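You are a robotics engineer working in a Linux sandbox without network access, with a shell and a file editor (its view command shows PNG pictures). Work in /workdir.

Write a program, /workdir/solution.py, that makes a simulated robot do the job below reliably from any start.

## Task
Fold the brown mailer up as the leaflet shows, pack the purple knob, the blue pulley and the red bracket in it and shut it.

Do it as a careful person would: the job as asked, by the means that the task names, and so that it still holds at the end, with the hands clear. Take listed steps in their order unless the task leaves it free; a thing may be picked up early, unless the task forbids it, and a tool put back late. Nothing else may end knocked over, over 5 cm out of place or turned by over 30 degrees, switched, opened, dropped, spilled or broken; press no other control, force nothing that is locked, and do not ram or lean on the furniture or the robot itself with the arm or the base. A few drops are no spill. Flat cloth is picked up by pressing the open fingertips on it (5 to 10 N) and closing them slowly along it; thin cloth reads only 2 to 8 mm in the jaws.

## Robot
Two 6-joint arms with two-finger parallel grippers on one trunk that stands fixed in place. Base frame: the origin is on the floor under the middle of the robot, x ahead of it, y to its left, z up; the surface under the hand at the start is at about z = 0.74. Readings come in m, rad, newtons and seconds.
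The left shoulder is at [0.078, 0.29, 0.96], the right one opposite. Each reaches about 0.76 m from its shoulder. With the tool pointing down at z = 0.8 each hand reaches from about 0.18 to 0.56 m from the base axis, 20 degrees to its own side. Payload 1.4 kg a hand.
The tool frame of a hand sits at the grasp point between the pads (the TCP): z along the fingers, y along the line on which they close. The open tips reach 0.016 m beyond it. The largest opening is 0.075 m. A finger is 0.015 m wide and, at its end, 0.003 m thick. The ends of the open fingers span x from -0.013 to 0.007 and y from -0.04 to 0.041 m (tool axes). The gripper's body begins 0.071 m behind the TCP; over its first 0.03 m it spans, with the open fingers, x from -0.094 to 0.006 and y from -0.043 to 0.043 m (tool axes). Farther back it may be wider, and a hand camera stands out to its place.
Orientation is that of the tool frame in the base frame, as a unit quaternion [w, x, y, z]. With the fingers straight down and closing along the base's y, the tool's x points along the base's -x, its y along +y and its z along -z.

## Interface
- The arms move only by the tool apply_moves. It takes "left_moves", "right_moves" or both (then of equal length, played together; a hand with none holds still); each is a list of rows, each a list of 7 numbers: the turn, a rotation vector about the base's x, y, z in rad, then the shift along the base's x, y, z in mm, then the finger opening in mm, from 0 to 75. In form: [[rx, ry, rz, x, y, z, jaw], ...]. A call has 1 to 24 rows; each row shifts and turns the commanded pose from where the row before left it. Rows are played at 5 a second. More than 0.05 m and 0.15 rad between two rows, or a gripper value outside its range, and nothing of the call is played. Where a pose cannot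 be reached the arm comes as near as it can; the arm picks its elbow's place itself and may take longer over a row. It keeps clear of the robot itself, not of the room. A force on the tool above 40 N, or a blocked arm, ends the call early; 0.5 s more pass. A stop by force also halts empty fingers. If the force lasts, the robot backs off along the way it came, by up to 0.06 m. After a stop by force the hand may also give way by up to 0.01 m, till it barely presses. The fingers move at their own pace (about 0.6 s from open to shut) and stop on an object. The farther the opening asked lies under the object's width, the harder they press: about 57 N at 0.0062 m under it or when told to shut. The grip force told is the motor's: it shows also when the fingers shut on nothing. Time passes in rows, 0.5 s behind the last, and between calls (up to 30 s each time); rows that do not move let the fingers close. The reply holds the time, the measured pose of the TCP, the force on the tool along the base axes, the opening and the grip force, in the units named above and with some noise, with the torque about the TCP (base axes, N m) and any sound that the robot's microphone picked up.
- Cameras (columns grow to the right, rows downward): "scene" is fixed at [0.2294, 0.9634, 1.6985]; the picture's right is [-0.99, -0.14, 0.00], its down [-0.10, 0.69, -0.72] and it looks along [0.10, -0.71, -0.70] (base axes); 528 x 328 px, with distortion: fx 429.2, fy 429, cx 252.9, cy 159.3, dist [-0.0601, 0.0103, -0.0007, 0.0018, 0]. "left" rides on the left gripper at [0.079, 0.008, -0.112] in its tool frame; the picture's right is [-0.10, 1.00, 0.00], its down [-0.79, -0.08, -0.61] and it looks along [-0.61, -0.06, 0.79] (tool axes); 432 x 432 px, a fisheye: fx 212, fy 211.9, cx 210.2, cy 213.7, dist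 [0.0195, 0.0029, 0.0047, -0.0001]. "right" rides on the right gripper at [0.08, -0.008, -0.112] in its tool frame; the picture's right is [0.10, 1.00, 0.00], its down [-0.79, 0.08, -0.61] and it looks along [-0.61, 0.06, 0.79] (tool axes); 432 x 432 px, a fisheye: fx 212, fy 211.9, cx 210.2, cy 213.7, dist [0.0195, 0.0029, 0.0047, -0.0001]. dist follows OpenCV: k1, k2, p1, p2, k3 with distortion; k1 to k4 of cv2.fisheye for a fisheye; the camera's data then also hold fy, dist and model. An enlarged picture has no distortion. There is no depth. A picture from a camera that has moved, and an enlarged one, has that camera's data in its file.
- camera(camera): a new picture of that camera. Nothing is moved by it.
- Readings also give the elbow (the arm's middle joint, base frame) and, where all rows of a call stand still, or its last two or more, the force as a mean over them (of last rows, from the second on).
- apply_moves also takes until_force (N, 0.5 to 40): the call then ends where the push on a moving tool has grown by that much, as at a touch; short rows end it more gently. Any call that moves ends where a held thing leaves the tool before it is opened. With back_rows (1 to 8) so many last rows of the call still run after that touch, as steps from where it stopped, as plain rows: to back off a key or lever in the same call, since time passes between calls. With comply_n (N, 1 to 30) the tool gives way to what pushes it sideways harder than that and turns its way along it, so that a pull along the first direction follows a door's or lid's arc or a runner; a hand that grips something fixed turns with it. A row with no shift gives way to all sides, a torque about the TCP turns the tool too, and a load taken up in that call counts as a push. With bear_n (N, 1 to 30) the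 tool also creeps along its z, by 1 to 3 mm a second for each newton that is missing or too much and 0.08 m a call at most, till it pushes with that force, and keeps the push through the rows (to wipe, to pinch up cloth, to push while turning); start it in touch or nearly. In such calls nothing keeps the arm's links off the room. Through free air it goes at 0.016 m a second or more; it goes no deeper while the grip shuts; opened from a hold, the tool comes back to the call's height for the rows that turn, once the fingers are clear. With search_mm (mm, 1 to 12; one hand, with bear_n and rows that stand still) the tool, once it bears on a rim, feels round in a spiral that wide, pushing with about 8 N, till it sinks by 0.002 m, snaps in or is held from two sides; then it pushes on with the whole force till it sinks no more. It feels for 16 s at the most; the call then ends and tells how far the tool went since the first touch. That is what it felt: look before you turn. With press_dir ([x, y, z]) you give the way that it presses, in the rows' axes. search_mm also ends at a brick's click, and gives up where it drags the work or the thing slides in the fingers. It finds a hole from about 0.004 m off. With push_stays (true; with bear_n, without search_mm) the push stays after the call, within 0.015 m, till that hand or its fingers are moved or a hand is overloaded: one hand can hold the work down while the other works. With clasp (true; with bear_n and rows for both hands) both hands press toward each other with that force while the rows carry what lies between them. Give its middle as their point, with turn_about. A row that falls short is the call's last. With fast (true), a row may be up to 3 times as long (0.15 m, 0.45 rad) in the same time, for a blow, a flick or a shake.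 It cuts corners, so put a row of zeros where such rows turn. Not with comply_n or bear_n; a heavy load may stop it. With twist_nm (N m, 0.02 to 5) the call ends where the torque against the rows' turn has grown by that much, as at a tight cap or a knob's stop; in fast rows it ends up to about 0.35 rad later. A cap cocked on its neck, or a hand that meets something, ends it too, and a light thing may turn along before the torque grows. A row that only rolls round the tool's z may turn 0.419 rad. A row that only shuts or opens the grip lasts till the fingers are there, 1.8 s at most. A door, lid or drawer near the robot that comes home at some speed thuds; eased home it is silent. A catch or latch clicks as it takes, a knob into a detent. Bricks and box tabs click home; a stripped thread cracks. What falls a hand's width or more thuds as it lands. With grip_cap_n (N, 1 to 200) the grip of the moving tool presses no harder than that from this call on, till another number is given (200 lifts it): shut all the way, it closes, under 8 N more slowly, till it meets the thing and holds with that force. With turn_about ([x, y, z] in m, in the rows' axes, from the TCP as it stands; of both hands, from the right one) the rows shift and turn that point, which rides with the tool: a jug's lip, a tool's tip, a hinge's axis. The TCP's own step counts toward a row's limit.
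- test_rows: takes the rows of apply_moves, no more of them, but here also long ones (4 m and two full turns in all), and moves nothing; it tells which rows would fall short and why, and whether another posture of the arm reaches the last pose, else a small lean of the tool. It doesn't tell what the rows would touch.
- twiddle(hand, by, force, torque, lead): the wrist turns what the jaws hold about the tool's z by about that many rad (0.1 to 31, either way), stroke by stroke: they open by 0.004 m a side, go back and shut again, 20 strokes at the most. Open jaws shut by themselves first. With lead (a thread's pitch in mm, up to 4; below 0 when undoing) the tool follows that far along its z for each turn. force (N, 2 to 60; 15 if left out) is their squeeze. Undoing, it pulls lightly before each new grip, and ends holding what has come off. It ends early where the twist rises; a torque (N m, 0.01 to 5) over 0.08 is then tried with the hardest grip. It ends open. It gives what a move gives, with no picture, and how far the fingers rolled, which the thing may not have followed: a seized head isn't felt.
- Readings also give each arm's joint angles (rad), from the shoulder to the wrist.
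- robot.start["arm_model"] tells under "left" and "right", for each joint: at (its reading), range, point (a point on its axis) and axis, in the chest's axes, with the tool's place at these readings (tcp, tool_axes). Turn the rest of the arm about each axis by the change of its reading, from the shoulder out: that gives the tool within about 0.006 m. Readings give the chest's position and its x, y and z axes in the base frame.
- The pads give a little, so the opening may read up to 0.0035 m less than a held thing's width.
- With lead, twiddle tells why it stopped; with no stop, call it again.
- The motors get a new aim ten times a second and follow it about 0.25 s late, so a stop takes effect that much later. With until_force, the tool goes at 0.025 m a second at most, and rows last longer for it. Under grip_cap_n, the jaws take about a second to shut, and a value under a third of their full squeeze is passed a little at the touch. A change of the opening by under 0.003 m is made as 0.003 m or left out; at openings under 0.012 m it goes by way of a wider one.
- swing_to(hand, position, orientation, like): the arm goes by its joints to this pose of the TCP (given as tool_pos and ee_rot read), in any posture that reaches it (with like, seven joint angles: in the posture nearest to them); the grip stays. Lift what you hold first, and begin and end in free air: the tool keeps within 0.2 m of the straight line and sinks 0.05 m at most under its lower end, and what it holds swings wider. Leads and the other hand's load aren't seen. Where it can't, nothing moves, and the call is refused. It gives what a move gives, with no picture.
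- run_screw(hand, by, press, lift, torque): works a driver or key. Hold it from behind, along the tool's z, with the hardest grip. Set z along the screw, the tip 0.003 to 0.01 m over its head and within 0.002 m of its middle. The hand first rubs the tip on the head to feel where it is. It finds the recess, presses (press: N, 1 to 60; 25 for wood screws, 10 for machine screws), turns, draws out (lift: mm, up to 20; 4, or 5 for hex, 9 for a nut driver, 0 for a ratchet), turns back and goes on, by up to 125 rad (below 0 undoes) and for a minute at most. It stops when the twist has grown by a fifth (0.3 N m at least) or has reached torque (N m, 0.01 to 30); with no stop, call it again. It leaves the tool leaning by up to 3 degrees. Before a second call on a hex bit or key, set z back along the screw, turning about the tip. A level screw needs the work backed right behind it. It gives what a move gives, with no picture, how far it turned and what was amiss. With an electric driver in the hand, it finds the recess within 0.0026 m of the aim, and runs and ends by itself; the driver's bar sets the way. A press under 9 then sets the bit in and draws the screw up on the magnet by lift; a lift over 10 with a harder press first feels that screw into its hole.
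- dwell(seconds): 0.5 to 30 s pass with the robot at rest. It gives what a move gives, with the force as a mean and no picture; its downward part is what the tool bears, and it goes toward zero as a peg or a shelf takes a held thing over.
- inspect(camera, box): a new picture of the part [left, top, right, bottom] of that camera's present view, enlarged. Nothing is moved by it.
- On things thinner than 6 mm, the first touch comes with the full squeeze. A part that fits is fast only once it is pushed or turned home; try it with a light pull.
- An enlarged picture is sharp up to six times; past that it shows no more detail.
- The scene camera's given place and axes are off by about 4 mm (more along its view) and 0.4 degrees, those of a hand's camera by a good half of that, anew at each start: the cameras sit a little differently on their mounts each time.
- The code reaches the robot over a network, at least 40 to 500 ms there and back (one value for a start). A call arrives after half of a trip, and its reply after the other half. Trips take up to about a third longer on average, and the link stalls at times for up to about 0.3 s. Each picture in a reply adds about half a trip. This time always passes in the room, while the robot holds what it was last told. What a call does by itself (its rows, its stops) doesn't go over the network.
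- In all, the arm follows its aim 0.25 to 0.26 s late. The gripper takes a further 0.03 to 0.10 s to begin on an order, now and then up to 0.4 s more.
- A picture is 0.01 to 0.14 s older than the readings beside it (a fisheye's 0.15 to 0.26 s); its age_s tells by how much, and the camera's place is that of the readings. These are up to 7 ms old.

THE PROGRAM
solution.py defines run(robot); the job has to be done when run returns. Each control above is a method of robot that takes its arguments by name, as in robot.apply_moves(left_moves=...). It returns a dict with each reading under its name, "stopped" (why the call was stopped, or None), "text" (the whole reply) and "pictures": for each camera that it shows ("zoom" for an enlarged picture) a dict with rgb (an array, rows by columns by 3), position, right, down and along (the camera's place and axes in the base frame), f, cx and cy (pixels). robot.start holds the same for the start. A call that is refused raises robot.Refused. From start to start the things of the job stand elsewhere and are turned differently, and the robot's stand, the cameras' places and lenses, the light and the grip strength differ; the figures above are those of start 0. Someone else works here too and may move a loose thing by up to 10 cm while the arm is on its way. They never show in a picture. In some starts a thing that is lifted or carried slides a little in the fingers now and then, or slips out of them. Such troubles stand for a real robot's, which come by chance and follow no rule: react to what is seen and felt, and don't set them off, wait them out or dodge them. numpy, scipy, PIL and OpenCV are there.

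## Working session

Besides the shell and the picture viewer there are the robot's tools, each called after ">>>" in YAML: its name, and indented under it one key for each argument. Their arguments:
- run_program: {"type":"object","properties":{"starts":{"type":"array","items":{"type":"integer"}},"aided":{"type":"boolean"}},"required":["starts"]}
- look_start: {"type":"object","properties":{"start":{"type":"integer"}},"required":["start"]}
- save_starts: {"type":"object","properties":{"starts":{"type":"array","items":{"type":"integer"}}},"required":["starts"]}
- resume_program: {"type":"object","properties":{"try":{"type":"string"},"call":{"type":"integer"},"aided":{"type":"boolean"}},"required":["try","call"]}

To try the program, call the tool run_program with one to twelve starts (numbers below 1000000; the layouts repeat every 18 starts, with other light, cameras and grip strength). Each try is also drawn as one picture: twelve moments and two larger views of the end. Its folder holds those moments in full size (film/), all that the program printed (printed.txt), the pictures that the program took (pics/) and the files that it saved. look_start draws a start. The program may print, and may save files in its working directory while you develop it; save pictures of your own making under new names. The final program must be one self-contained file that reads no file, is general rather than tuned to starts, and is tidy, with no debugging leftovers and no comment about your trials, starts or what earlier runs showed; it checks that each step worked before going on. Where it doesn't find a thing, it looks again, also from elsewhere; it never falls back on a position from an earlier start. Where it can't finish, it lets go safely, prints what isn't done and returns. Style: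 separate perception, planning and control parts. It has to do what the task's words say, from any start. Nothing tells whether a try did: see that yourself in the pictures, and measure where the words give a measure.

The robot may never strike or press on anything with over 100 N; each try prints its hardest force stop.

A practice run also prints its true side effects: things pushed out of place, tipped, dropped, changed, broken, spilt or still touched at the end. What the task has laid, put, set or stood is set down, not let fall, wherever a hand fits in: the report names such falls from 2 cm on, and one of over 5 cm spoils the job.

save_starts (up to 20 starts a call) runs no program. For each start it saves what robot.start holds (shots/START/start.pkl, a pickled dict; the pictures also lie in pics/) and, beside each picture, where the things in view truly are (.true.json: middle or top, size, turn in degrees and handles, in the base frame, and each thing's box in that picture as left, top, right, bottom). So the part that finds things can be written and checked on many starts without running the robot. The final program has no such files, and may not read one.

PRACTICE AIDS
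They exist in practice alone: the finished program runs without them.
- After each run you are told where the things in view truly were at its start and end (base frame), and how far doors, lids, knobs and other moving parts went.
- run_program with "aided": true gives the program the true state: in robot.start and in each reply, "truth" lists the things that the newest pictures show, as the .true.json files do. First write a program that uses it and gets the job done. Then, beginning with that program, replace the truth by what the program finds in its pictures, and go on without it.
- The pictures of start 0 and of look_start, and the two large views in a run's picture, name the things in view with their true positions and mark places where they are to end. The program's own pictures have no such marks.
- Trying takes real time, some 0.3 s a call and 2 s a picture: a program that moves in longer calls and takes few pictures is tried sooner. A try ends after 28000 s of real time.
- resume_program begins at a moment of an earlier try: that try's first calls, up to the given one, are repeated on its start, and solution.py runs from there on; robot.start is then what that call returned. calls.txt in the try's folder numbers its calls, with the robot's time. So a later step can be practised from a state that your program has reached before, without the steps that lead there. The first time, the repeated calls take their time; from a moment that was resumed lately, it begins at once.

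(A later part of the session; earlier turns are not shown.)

>>> run_program:
  starts: [13,0,1,6,12,17]
  aided: true

```text
start 13: the program ran to its end; ended at 177 s after 116 calls; force stops 0; side effects: none; picture: runs/062_start13/film.png
truly, at the start (base frame, m): brown mailer middle [0.369, -0.002, 0.741], turned -97.0 degrees; purple knob middle [0.638, 0.151, 0.75], turned -125.0 degrees; brown mailer inside top [0.373, -0.003, 0.743], turned -97.0 degrees; blue pulley middle [0.572, -0.274, 0.75], turned 41.0 degrees; red bracket middle [0.464, -0.272, 0.75], turned 70.0 degrees; brown mailer left front ear middle [0.296, 0.13, 0.741], turned to -0.0 degrees (shut 90.0, open 0.0); brown mailer front wall middle [0.28, 0.009, 0.741], turned to 0.0 degrees (shut 90.0, open 0.0); bearing plate middle [0.37, -0.47, 0.744], turned -90.0 degrees; brown mailer left outer wall middle [0.385, 0.124, 0.741], turned to 0.0 degrees (shut 90.0, open 0.0); brown mailer left wall top middle [0.389, 0.157, 0.741], turned to 0.0 degrees (shut 90.0, open 0.0); brown mailer left inner wall middle [0.393, 0.188, 0.741], turned to 0.0 degrees (shut 90.0, open 0.0); spacer tube middle [0.456, -0.502, 0.763], turned -90.0 degrees; spacer tube middle [0.456, -0.45, 0.763], turned -90.0 degrees; brown mailer left back ear middle [0.473, 0.108, 0.741], turned to 0.0 degrees (shut 90.0, open 0.0); brown mailer right front ear middle [0.266, -0.113, 0.741], turned to -0.0 degrees (shut 90.0, open 0.0); brown mailer back wall middle [0.459, -0.013, 0.741], turned to -0.0 degrees (shut 90.0, open 0.0)
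truly, at the end (base frame, m): brown mailer middle [0.324, -0.037, 0.742], turned -76.0 degrees; purple knob middle [0.638, 0.151, 0.75], turned -125.0 degrees; brown mailer inside top [0.328, -0.036, 0.743], turned -76.0 degrees; blue pulley middle [0.615, -0.274, 0.75], turned 101.0 degrees; red bracket middle [0.281, -0.346, 0.75], turned 105.0 degrees; brown mailer left outer wall middle [0.293, 0.086, 0.742], turned to 0.6 degrees (shut 90.0, open 0.0); brown mailer left wall top middle [0.285, 0.118, 0.742], turned to 0.1 degrees (shut 90.0, open 0.0); brown mailer left inner wall middle [0.278, 0.149, 0.743], turned to 0.0 degrees (shut 90.0, open 0.0); brown mailer right wall top middle [0.363, -0.192, 0.742], turned to -0.0 degrees (shut 90.0, open 0.0); brown mailer left front ear middle [0.208, 0.06, 0.742], turned to 1.1 degrees (shut 90.0, open 0.0); brown mailer right outer wall middle [0.355, -0.161, 0.742], turned to 0.7 degrees (shut 90.0, open 0.0); brown mailer right inner wall middle [0.371, -0.223, 0.743], turned to -0.0 degrees (shut 90.0, open 0.0); brown mailer right lid wing middle [0.501, -0.104, 0.811], turned to 16.5 degrees (shut 90.0, open 0.0); brown mailer left lid wing middle [0.453, 0.107, 0.806], turned to 0.1 degrees (shut 90.0, open 0.0); brown mailer left back ear middle [0.379, 0.103, 0.753], turned to 0.2 degrees (shut 90.0, open 0.0); brown mailer right back ear middle [0.438, -0.135, 0.753], turned to 0.4 degrees (shut 90.0, open 0.0)
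truly, parts that move: brown mailer left front ear turns from 90 (shut) to 0 (open) degrees: -0 at the start, -0 to 1.1 on the way, 1.1 at the end; brown mailer front wall turns from 90 (shut) to 0 (open) degrees: 0 at the start, 0 to 0.4 on the way, 0.4 at the end; brown mailer left outer wall turns from 90 (shut) to 0 (open) degrees: 0 at the start, 0 to 0.6 on the way, 0.6 at the end; brown mailer left wall top turns from 90 (shut) to 0 (open) degrees: 0 at the start, 0 to 0.1 on the way, 0.1 at the end; brown mailer left inner wall turns from 90 (shut) to 0 (open) degrees: 0 at the start, 0 to 0 on the way, 0 at the end; brown mailer left back ear turns from 90 (shut) to 0 (open) degrees: 0 at the start, 0 to 0.2 on the way, 0.2 at the end; brown mailer right front ear turns from 90 (shut) to 0 (open) degrees: -0 at the start, -0 to -0 on the way, 0 at the end; brown mailer back wall turns from 90 (shut) to 0 (open) degrees: -0 at the start, -0 to 64.4 on the way, 23.5 at the end
While making room: the right arm cannot reach its aim
While folding the back wall: stopped in row 11 (left hand): the arm was blocked (hand on something outside); the commanded pose is now the measured one
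While folding the back wall: an arm would meet the robot or the other arm
While recovering: the mailer is not to be made out
Not done: folding the back wall; folding the front wall; folding the first side; folding the second side; packing the parts; bending the lid's flaps; shutting the lid
t 176.4 calls 116 cpu 23

start 0: the program ran to its end; ended at 141 s after 108 calls; force stops 0; side effects: none; picture: runs/062_start0/film.png
truly, at the start (base frame, m): brown mailer middle [0.273, 0.05, 0.741], turned -111.0 degrees; purple knob middle [0.479, 0.291, 0.75], turned 9.0 degrees; brown mailer inside top [0.277, 0.049, 0.743], turned -111.0 degrees; blue pulley middle [0.318, -0.201, 0.75], turned -165.0 degrees; red bracket middle [0.453, -0.226, 0.75], turned -50.0 degrees; brown mailer right back ear middle [0.311, -0.096, 0.741], turned to 0.0 degrees (shut 90.0, open 0.0); brown mailer right lid wing middle [0.402, -0.117, 0.741], turned to 0.0 degrees (shut 90.0, open 0.0); brown mailer right outer wall middle [0.227, -0.068, 0.741], turned to 0.0 degrees (shut 90.0, open 0.0); brown mailer right wall top middle [0.215, -0.098, 0.741], turned to 0.0 degrees (shut 90.0, open 0.0); brown mailer right inner wall middle [0.203, -0.128, 0.741], turned to 0.0 degrees (shut 90.0, open 0.0); brown mailer back wall middle [0.358, 0.017, 0.741], turned to -0.0 degrees (shut 90.0, open 0.0); brown mailer lid middle [0.44, -0.015, 0.741], turned to -0.0 degrees (shut 90.0, open 0.0); crank middle [0.356, -0.31, 0.766], turned 90.0 degrees; brown mailer left outer wall middle [0.32, 0.169, 0.741], turned to 0.0 degrees (shut 90.0, open 0.0); spool pinion middle [0.426, -0.296, 0.774], turned -90.0 degrees; brown mailer right front ear middle [0.145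, -0.031, 0.741], turned to -0.0 degrees (shut 90.0, open 0.0)
truly, at the end (base frame, m): brown mailer middle [0.31, 0.114, 0.741], turned -118.0 degrees; purple knob middle [0.572, 0.274, 0.75], turned -10.0 degrees; brown mailer inside top [0.314, 0.113, 0.743], turned -118.0 degrees; blue pulley middle [0.514, -0.289, 0.75], turned 176.0 degrees; red bracket middle [0.307, -0.263, 0.75], turned -35.0 degrees; brown mailer left wall top middle [0.384, 0.256, 0.742], turned to -0.1 degrees (shut 90.0, open 0.0); brown mailer left outer wall middle [0.369, 0.227, 0.742], turned to 0.0 degrees (shut 90.0, open 0.0); brown mailer right front ear middle [0.174, 0.047, 0.742], turned to 1.0 degrees (shut 90.0, open 0.0); brown mailer left front ear middle [0.288, 0.264, 0.742], turned to 0.0 degrees (shut 90.0, open 0.0); brown mailer right outer wall middle [0.251, 0.001, 0.742], turned to 0.8 degrees (shut 90.0, open 0.0); brown mailer left inner wall middle [0.399, 0.284, 0.742], turned to 0.1 degrees (shut 90.0, open 0.0); brown mailer right wall top middle [0.236, -0.027, 0.742], turned to 0.9 degrees (shut 90.0, open 0.0); brown mailer right inner wall middle [0.221, -0.055, 0.744], turned to 0.8 degrees (shut 90.0, open 0.0); red hex driver middle [0.485, 0.434, 0.818], turned -90.0 degrees; brown mailer left back ear middle [0.444, 0.182, 0.751], turned to 0.0 degrees (shut 90.0, open 0.0); brown mailer right back ear middle [0.331, -0.034, 0.752], turned to 0.8 degrees (shut 90.0, open 0.0)
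truly, parts that move: brown mailer right back ear turns from 90 (shut) to 0 (open) degrees: 0 at the start, 0 to 0.8 on the way, 0.8 at the end; brown mailer right lid wing turns from 90 (shut) to 0 (open) degrees: 0 at the start, 0 to 0.1 on the way, 0.1 at the end; brown mailer right outer wall turns from 90 (shut) to 0 (open) degrees: 0 at the start, 0 to 0.9 on the way, 0.8 at the end; brown mailer right wall top turns from 90 (shut) to 0 (open) degrees: 0 at the start, 0 to 0.9 on the way, 0.9 at the end; brown mailer right inner wall turns from 90 (shut) to 0 (open) degrees: 0 at the start, 0 to 0.8 on the way, 0.8 at the end; brown mailer back wall turns from 90 (shut) to 0 (open) degrees: -0 at the start, -0 to 67.8 on the way, 20.6 at the end; brown mailer lid turns from 90 (shut) to 0 (open) degrees: -0 at the start, -0 to 11.5 on the way, 11.2 at the end; brown mailer left outer wall turns from 90 (shut) to 0 (open) degrees: 0 at the start, 0 to 0 on the way, 0 at the end
While folding the back wall: the mailer is not to be made out
While folding the back wall: an arm would meet the robot or the other arm
Not done: folding the back wall; folding the front wall; folding the first side; folding the second side; packing the parts; bending the lid's flaps; shutting the lid
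t 140.9 calls 108 cpu 9

start 1: the program ran to its end; ended at 158 s after 108 calls; force stops 0; side effects: none; picture: runs/062_start1/film.png
truly, at the start (base frame, m): brown mailer middle [0.35, -0.034, 0.741], turned -103.0 degrees; purple knob middle [0.526, 0.186, 0.75], turned -100.0 degrees; brown mailer inside top [0.354, -0.035, 0.743], turned -103.0 degrees; blue pulley middle [0.433, -0.296, 0.75], turned -69.0 degrees; red bracket middle [0.284, -0.303, 0.75], turned 160.0 degrees; brown mailer right inner wall middle [0.306, -0.22, 0.741], turned to 0.0 degrees (shut 90.0, open 0.0); brown mailer right wall top middle [0.314, -0.189, 0.741], turned to 0.0 degrees (shut 90.0, open 0.0); brown mailer right outer wall middle [0.321, -0.158, 0.741], turned to 0.0 degrees (shut 90.0, open 0.0); brown mailer right back ear middle [0.409, -0.173, 0.741], turned to 0.0 degrees (shut 90.0, open 0.0); brown mailer right front ear middle [0.235, -0.132, 0.741], turned to -0.0 degrees (shut 90.0, open 0.0); crank middle [0.356, -0.41, 0.766], turned 90.0 degrees; brown mailer left front ear middle [0.291, 0.106, 0.741], turned to -0.0 degrees (shut 90.0, open 0.0); brown mailer front wall middle [0.262, -0.013, 0.741], turned to 0.0 degrees (shut 90.0, open 0.0); spool pinion middle [0.426, -0.396, 0.774], turned -90.0 degrees; brown mailer right lid wing middle [0.501, -0.181, 0.741], turned to 0.0 degrees (shut 90.0, open 0.0); brown mailer back wall middle [0.438, -0.055, 0.741], turned to -0.0 degrees (shut 90.0, open 0.0)
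truly, at the end (base frame, m): brown mailer middle [0.33, -0.043, 0.741], turned -75.0 degrees; purple knob middle [0.575, 0.183, 0.75], turned -121.0 degrees; brown mailer inside top [0.334, -0.042, 0.743], turned -75.0 degrees; blue pulley middle [0.511, -0.382, 0.75], turned -130.0 degrees; red bracket middle [0.261, -0.336, 0.75], turned 124.0 degrees; brown mailer right wall top middle [0.371, -0.197, 0.742], turned to -0.1 degrees (shut 90.0, open 0.0); brown mailer left front ear middle [0.212, 0.052, 0.742], turned to 1.1 degrees (shut 90.0, open 0.0); brown mailer right outer wall middle [0.363, -0.166, 0.742], turned to 0.7 degrees (shut 90.0, open 0.0); brown mailer left outer wall middle [0.297, 0.08, 0.742], turned to 0.6 degrees (shut 90.0, open 0.0); brown mailer right inner wall middle [0.379, -0.228, 0.742], turned to -0.0 degrees (shut 90.0, open 0.0); brown mailer left wall top middle [0.289, 0.111, 0.742], turned to 0.1 degrees (shut 90.0, open 0.0); brown mailer right lid wing middle [0.506, -0.107, 0.813], turned to 19.3 degrees (shut 90.0, open 0.0); brown mailer right front ear middle [0.275, -0.184, 0.742], turned to -0.0 degrees (shut 90.0, open 0.0); brown mailer left inner wall middle [0.28, 0.142, 0.742], turned to 0.0 degrees (shut 90.0, open 0.0); brown mailer right back ear middle [0.445, -0.139, 0.753], turned to 0.8 degrees (shut 90.0, open 0.0); brown mailer left back ear middle [0.382, 0.098, 0.753], turned to 0.0 degrees (shut 90.0, open 0.0)
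truly, parts that move: brown mailer right inner wall turns from 90 (shut) to 0 (open) degrees: 0 at the start, 0 to 0 on the way, -0 at the end; brown mailer right wall top turns from 90 (shut) to 0 (open) degrees: 0 at the start, -0.1 to 0 on the way, -0.1 at the end; brown mailer right outer wall turns from 90 (shut) to 0 (open) degrees: 0 at the start, 0 to 0.7 on the way, 0.7 at the end; brown mailer right back ear turns from 90 (shut) to 0 (open) degrees: 0 at the start, 0 to 0.8 on the way, 0.8 at the end; brown mailer right front ear turns from 90 (shut) to 0 (open) degrees: -0 at the start, -0 to -0 on the way, -0 at the end; brown mailer left front ear turns from 90 (shut) to 0 (open) degrees: -0 at the start, -0 to 1.1 on the way, 1.1 at the end; brown mailer front wall turns from 90 (shut) to 0 (open) degrees: 0 at the start, 0 to 0.4 on the way, 0.4 at the end; brown mailer right lid wing turns from 90 (shut) to 0 (open) degrees: 0 at the start, 0 to 34 on the way, 19.3 at the end
While folding the back wall: stopped in row 11 (left hand): the arm was blocked (hand on something outside); the commanded pose is now the measured one
While folding the back wall: an arm would meet the robot or the other arm
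Not done: folding the back wall; folding the front wall; folding the first side; folding the second side; packing the parts; bending the lid's flaps; shutting the lid
t 157.1 calls 108 cpu 6

start 6: the program ran to its end; ended at 173 s after 116 calls; force stops 0; side effects: none; picture: runs/062_start6/film.png
truly, at the start (base frame, m): brown mailer middle [0.303, 0.069, 0.741], turned -89.0 degrees; purple knob middle [0.469, 0.276, 0.75], turned -79.0 degrees; brown mailer inside top [0.307, 0.069, 0.743], turned -89.0 degrees; blue pulley middle [0.396, -0.212, 0.75], turned -71.0 degrees; red bracket middle [0.497, -0.188, 0.75], turned -152.0 degrees; brown mailer left back ear middle [0.391, 0.192, 0.741], turned to 0.0 degrees (shut 90.0, open 0.0); brown mailer left outer wall middle [0.302, 0.196, 0.741], turned to 0.0 degrees (shut 90.0, open 0.0); brown mailer left wall top middle [0.301, 0.229, 0.741], turned to 0.0 degrees (shut 90.0, open 0.0); brown mailer left inner wall middle [0.301, 0.261, 0.741], turned to 0.0 degrees (shut 90.0, open 0.0); brown mailer left lid wing middle [0.483, 0.179, 0.741], turned to 0.0 degrees (shut 90.0, open 0.0); brown mailer right inner wall middle [0.304, -0.123, 0.741], turned to 0.0 degrees (shut 90.0, open 0.0); brown mailer right wall top middle [0.304, -0.091, 0.741], turned to 0.0 degrees (shut 90.0, open 0.0); brown mailer back wall middle [0.393, 0.07, 0.741], turned to -0.0 degrees (shut 90.0, open 0.0); brown mailer right outer wall middle [0.304, -0.059, 0.741], turned to 0.0 degrees (shut 90.0, open 0.0); brown mailer left front ear middle [0.212, 0.19, 0.741], turned to -0.0 degrees (shut 90.0, open 0.0); brown mailer right front ear middle [0.215, -0.054, 0.741], turned to -0.0 degrees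 (shut 90.0, open 0.0)
truly, at the end (base frame, m): brown mailer middle [0.324, -0.011, 0.741], turned -60.0 degrees; purple knob middle [0.577, 0.277, 0.75], turned -74.0 degrees; brown mailer inside top [0.327, -0.009, 0.743], turned -60.0 degrees; blue pulley middle [0.316, -0.29, 0.75], turned -150.0 degrees; red bracket middle [0.584, -0.193, 0.75], turned -156.0 degrees; brown mailer left wall top middle [0.244, 0.127, 0.742], turned to 1.1 degrees (shut 90.0, open 0.0); brown mailer left outer wall middle [0.26, 0.099, 0.742], turned to 0.5 degrees (shut 90.0, open 0.0); brown mailer left inner wall middle [0.228, 0.155, 0.743], turned to 0.8 degrees (shut 90.0, open 0.0); brown mailer right front ear middle [0.308, -0.161, 0.742], turned to 0.1 degrees (shut 90.0, open 0.0); brown mailer right outer wall middle [0.388, -0.121, 0.742], turned to 0.2 degrees (shut 90.0, open 0.0); brown mailer left front ear middle [0.185, 0.05, 0.742], turned to 1.3 degrees (shut 90.0, open 0.0); brown mailer right wall top middle [0.404, -0.149, 0.742], turned to -0.0 degrees (shut 90.0, open 0.0); brown mailer left lid wing middle [0.405, 0.162, 0.811], turned to 0.1 degrees (shut 90.0, open 0.0); brown mailer right inner wall middle [0.42, -0.176, 0.742], turned to -0.0 degrees (shut 90.0, open 0.0); brown mailer left back ear middle [0.337, 0.138, 0.754], turned to 1.3 degrees (shut 90.0, open 0.0); brown mailer right lid wing middle [0.509, -0.027, 0.816], turned to 19.2 degrees (shut 90.0, open 0.0)
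truly, parts that move: brown mailer left back ear turns from 90 (shut) to 0 (open) degrees: 0 at the start, 0 to 1.6 on the way, 1.3 at the end; brown mailer left outer wall turns from 90 (shut) to 0 (open) degrees: 0 at the start, 0 to 0.9 on the way, 0.5 at the end; brown mailer left wall top turns from 90 (shut) to 0 (open) degrees: 0 at the start, 0 to 1.1 on the way, 1.1 at the end; brown mailer left inner wall turns from 90 (shut) to 0 (open) degrees: 0 at the start, 0 to 0.8 on the way, 0.8 at the end; brown mailer left lid wing turns from 90 (shut) to 0 (open) degrees: 0 at the start, 0 to 0.1 on the way, 0.1 at the end; brown mailer right inner wall turns from 90 (shut) to 0 (open) degrees: 0 at the start, 0 to 0 on the way, -0 at the end; brown mailer right wall top turns from 90 (shut) to 0 (open) degrees: 0 at the start, 0 to 0 on the way, -0 at the end; brown mailer back wall turns from 90 (shut) to 0 (open) degrees: -0 at the start, -0 to 61.7 on the way, 26.4 at the end
While folding the back wall: an arm would meet the robot or the other arm
While folding the back wall: an arm would meet the robot or the other arm
Not done: folding the back wall; folding the front wall; folding the first side; folding the second side; packing the parts; bending the lid's flaps; shutting the lid
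t 171.4 calls 116 cpu 6

start 12: the program ran to its end; ended at 124 s after 98 calls; force stops 0; side effects: none; picture: runs/062_start12/film.png
truly, at the start (base frame, m): brown mailer middle [0.355, -0.009, 0.741], turned -53.0 degrees; purple knob middle [0.619, 0.214, 0.75], turned -129.0 degrees; brown mailer inside top [0.358, -0.007, 0.743], turned -53.0 degrees; blue pulley middle [0.28, -0.224, 0.75], turned 66.0 degrees; red bracket middle [0.534, -0.237, 0.75], turned -96.0 degrees; brown mailer left outer wall middle [0.279, 0.093, 0.741], turned to 0.0 degrees (shut 90.0, open 0.0); brown mailer left wall top middle [0.26, 0.119, 0.741], turned to 0.0 degrees (shut 90.0, open 0.0); brown mailer left inner wall middle [0.241, 0.145, 0.741], turned to 0.0 degrees (shut 90.0, open 0.0); brown mailer left front ear middle [0.21, 0.036, 0.741], turned to -0.0 degrees (shut 90.0, open 0.0); brown mailer left back ear middle [0.354, 0.142, 0.741], turned to 0.0 degrees (shut 90.0, open 0.0); brown mailer front wall middle [0.283, -0.063, 0.741], turned to 0.0 degrees (shut 90.0, open 0.0); brown mailer right front ear middle [0.356, -0.16, 0.741], turned to -0.0 degrees (shut 90.0, open 0.0); brown mailer back wall middle [0.428, 0.045, 0.741], turned to -0.0 degrees (shut 90.0, open 0.0); brown mailer left lid wing middle [0.435, 0.186, 0.741], turned to 0.0 degrees (shut 90.0, open 0.0); brown mailer right outer wall middle [0.431, -0.111, 0.741], turned to 0.0 degrees (shut 90.0, open 0.0); crank middle [0.356, -0.36, 0.766], turned 90.0 degrees
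truly, at the end (base frame, m): brown mailer middle [0.332, 0.003, 0.742], turned -105.0 degrees; purple knob middle [0.619, 0.214, 0.75], turned -129.0 degrees; brown mailer inside top [0.336, 0.002, 0.743], turned -105.0 degrees; blue pulley middle [0.503, -0.317, 0.75], turned -115.0 degrees; red bracket middle [0.585, -0.248, 0.75], turned -136.0 degrees; brown mailer right front ear middle [0.214, -0.092, 0.743], turned to 1.1 degrees (shut 90.0, open 0.0); brown mailer right outer wall middle [0.299, -0.12, 0.742], turned to 0.6 degrees (shut 90.0, open 0.0); brown mailer right wall top middle [0.291, -0.151, 0.742], turned to 0.0 degrees (shut 90.0, open 0.0); brown mailer left wall top middle [0.373, 0.158, 0.742], turned to -0.0 degrees (shut 90.0, open 0.0); brown mailer left outer wall middle [0.365, 0.126, 0.742], turned to 0.7 degrees (shut 90.0, open 0.0); brown mailer left inner wall middle [0.381, 0.188, 0.743], turned to -0.0 degrees (shut 90.0, open 0.0); brown mailer right inner wall middle [0.283, -0.182, 0.742], turned to -0.0 degrees (shut 90.0, open 0.0); brown mailer left lid wing middle [0.513, 0.066, 0.807], turned to 16.1 degrees (shut 90.0, open 0.0); brown mailer left front ear middle [0.277, 0.144, 0.742], turned to 0.0 degrees (shut 90.0, open 0.0); brown mailer left back ear middle [0.448, 0.099, 0.752], turned to 0.4 degrees (shut 90.0, open 0.0); brown mailer right back ear middle [0.385, -0.137, 0.751], turned to 0.0 degrees (shut 90.0, open 0.0)
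truly, parts that move: brown mailer left outer wall turns from 90 (shut) to 0 (open) degrees: 0 at the start, 0 to 0.7 on the way, 0.7 at the end; brown mailer left wall top turns from 90 (shut) to 0 (open) degrees: 0 at the start, 0 to 0 on the way, -0 at the end; brown mailer left inner wall turns from 90 (shut) to 0 (open) degrees: 0 at the start, 0 to 0 on the way, -0 at the end; brown mailer left front ear turns from 90 (shut) to 0 (open) degrees: -0 at the start, -0 to -0 on the way, 0 at the end; brown mailer left back ear turns from 90 (shut) to 0 (open) degrees: 0 at the start, 0 to 0.4 on the way, 0.4 at the end; brown mailer front wall turns from 90 (shut) to 0 (open) degrees: 0 at the start, 0 to 1.8 on the way, 1.3 at the end; brown mailer right front ear turns from 90 (shut) to 0 (open) degrees: -0 at the start, -0 to 1.1 on the way, 1.1 at the end; brown mailer back wall turns from 90 (shut) to 0 (open) degrees: -0 at the start, -0 to 60.9 on the way, 21.1 at the end
While folding the back wall: stopped in row 11 (right hand): the arm was blocked (hand on something outside); the commanded pose is now the measured one
While folding the back wall: an arm would meet the robot or the other arm
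Not done: folding the back wall; folding the front wall; folding the first side; folding the second side; packing the parts; bending the lid's flaps; shutting the lid
t 123.9 calls 98 cpu 7

start 17: the program ran to its end; ended at 124 s after 91 calls; force stops 0; side effects: none; picture: runs/062_start17/film.png
truly, at the start (base frame, m): brown mailer middle [0.374, -0.089, 0.741], turned -88.0 degrees; purple knob middle [0.559, 0.2, 0.75], turned -150.0 degrees; brown mailer inside top [0.378, -0.089, 0.743], turned -88.0 degrees; blue pulley middle [0.263, -0.311, 0.75], turned 73.0 degrees; red bracket middle [0.521, -0.28, 0.75], turned 109.0 degrees; brown mailer left front ear middle [0.281, 0.03, 0.741], turned to -0.0 degrees (shut 90.0, open 0.0); brown mailer left wall top middle [0.369, 0.07, 0.741], turned to 0.0 degrees (shut 90.0, open 0.0); brown mailer left outer wall middle [0.37, 0.038, 0.741], turned to 0.0 degrees (shut 90.0, open 0.0); brown mailer left inner wall middle [0.368, 0.102, 0.741], turned to 0.0 degrees (shut 90.0, open 0.0); brown mailer right front ear middle [0.288, -0.214, 0.741], turned to -0.0 degrees (shut 90.0, open 0.0); brown mailer right outer wall middle [0.377, -0.217, 0.741], turned to 0.0 degrees (shut 90.0, open 0.0); brown mailer right wall top middle [0.378, -0.249, 0.741], turned to 0.0 degrees (shut 90.0, open 0.0); brown mailer front wall middle [0.283, -0.092, 0.741], turned to 0.0 degrees (shut 90.0, open 0.0); brown mailer right inner wall middle [0.379, -0.281, 0.741], turned to 0.0 degrees (shut 90.0, open 0.0); brown mailer left back ear middle [0.459, 0.035, 0.741], turned to 0.0 degrees (shut 90.0, open 0.0); brown mailer right back ear middle [0.466, -0.209, 0.741], turned to 0.0 degrees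 (shut 90.0, open 0.0)
truly, at the end (base frame, m): brown mailer middle [0.327, 0.013, 0.741], turned -125.0 degrees; purple knob middle [0.559, 0.2, 0.75], turned -150.0 degrees; brown mailer inside top [0.33, 0.01, 0.743], turned -125.0 degrees; blue pulley middle [0.263, -0.311, 0.75], turned 73.0 degrees; red bracket middle [0.546, -0.299, 0.75], turned 45.0 degrees; brown mailer right lid wing middle [0.394, -0.167, 0.808], turned to 0.1 degrees (shut 90.0, open 0.0); brown mailer tuck flap middle [0.505, -0.112, 0.867], turned to 0.0 degrees (shut 90.0, open 0.0); brown mailer left lid wing middle [0.509, 0.013, 0.817], turned to 34.1 degrees (shut 90.0, open 0.0); brown mailer lid middle [0.455, -0.077, 0.807], turned to 19.7 degrees (shut 90.0, open 0.0); brown mailer right back ear middle [0.327, -0.137, 0.754], turned to 1.3 degrees (shut 90.0, open 0.0); brown mailer back wall middle [0.399, -0.038, 0.754], turned to 24.6 degrees (shut 90.0, open 0.0); brown mailer front wall middle [0.253, 0.064, 0.742], turned to 1.2 degrees (shut 90.0, open 0.0); brown mailer left outer wall middle [0.4, 0.117, 0.742], turned to 0.4 degrees (shut 90.0, open 0.0); brown mailer left back ear middle [0.468, 0.063, 0.753], turned to 0.2 degrees (shut 90.0, open 0.0); brown mailer left front ear middle [0.323, 0.164, 0.742], turned to 0.3 degrees (shut 90.0, open 0.0); brown mailer left wall top middle [0.418, 0.144, 0.742], turned to -0.0 degrees (shut 90.0, open 0.0)
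truly, parts that move: brown mailer left front ear turns from 90 (shut) to 0 (open) degrees: -0 at the start, -0 to 0.3 on the way, 0.3 at the end; brown mailer left wall top turns from 90 (shut) to 0 (open) degrees: 0 at the start, 0 to 0 on the way, -0 at the end; brown mailer left outer wall turns from 90 (shut) to 0 (open) degrees: 0 at the start, 0 to 0.7 on the way, 0.4 at the end; brown mailer left inner wall turns from 90 (shut) to 0 (open) degrees: 0 at the start, 0 to 0 on the way, -0 at the end; brown mailer right front ear turns from 90 (shut) to 0 (open) degrees: -0 at the start, -0 to 1.3 on the way, 1.3 at the end; brown mailer right outer wall turns from 90 (shut) to 0 (open) degrees: 0 at the start, 0 to 0.8 on the way, 0.8 at the end; brown mailer right wall top turns from 90 (shut) to 0 (open) degrees: 0 at the start, 0 to 0.3 on the way, 0.3 at the end; brown mailer front wall turns from 90 (shut) to 0 (open) degrees: 0 at the start, 0 to 1.2 on the way, 1.2 at the end
While folding the back wall: an arm would meet the robot or the other arm
While folding the back wall: the mailer is not to be made out
While recovering: the mailer is not to be made out
Not done: folding the back wall; folding the front wall; folding the first side; folding the second side; packing the parts; bending the lid's flaps; shutting the lid
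t 123.2 calls 91 cpu 8
```

```bash
cd /workdir && ls && ls src dev && wc -l src/*
```

```text
__pycache__
dev
pics
prog.py
runs
shots
solution.py
src
start0
view
dev:
__pycache__
an.py
armov.py
benches.pkl
body.py
build.py
cal1.py
cal2.py
ctl.py
dry.py
dry2.py
dryall.py
ed.py
fast.py
geo.py
grip.py
har.py
mont.py
montage.py
mv.py
o_ear.py
o_lid.py
o_lid2.py
opt.py
ov.py
plot.py
pnp.py
rect0.py
replay.py
st2.py
st3.py
st4.py
st5.py
st6.py
steps.py
topv.py
tri.py
tru.py

src:
1_geometry.py
2_models.py
3_perception.py
4_control.py
5_planning.py
6_bench.py
7_steps.py
9_job.py
  128 src/1_geometry.py
  261 src/2_models.py
  317 src/3_perception.py
  205 src/4_control.py
  336 src/5_planning.py
  156 src/6_bench.py
  523 src/7_steps.py
   91 src/9_job.py
 2017 total
```

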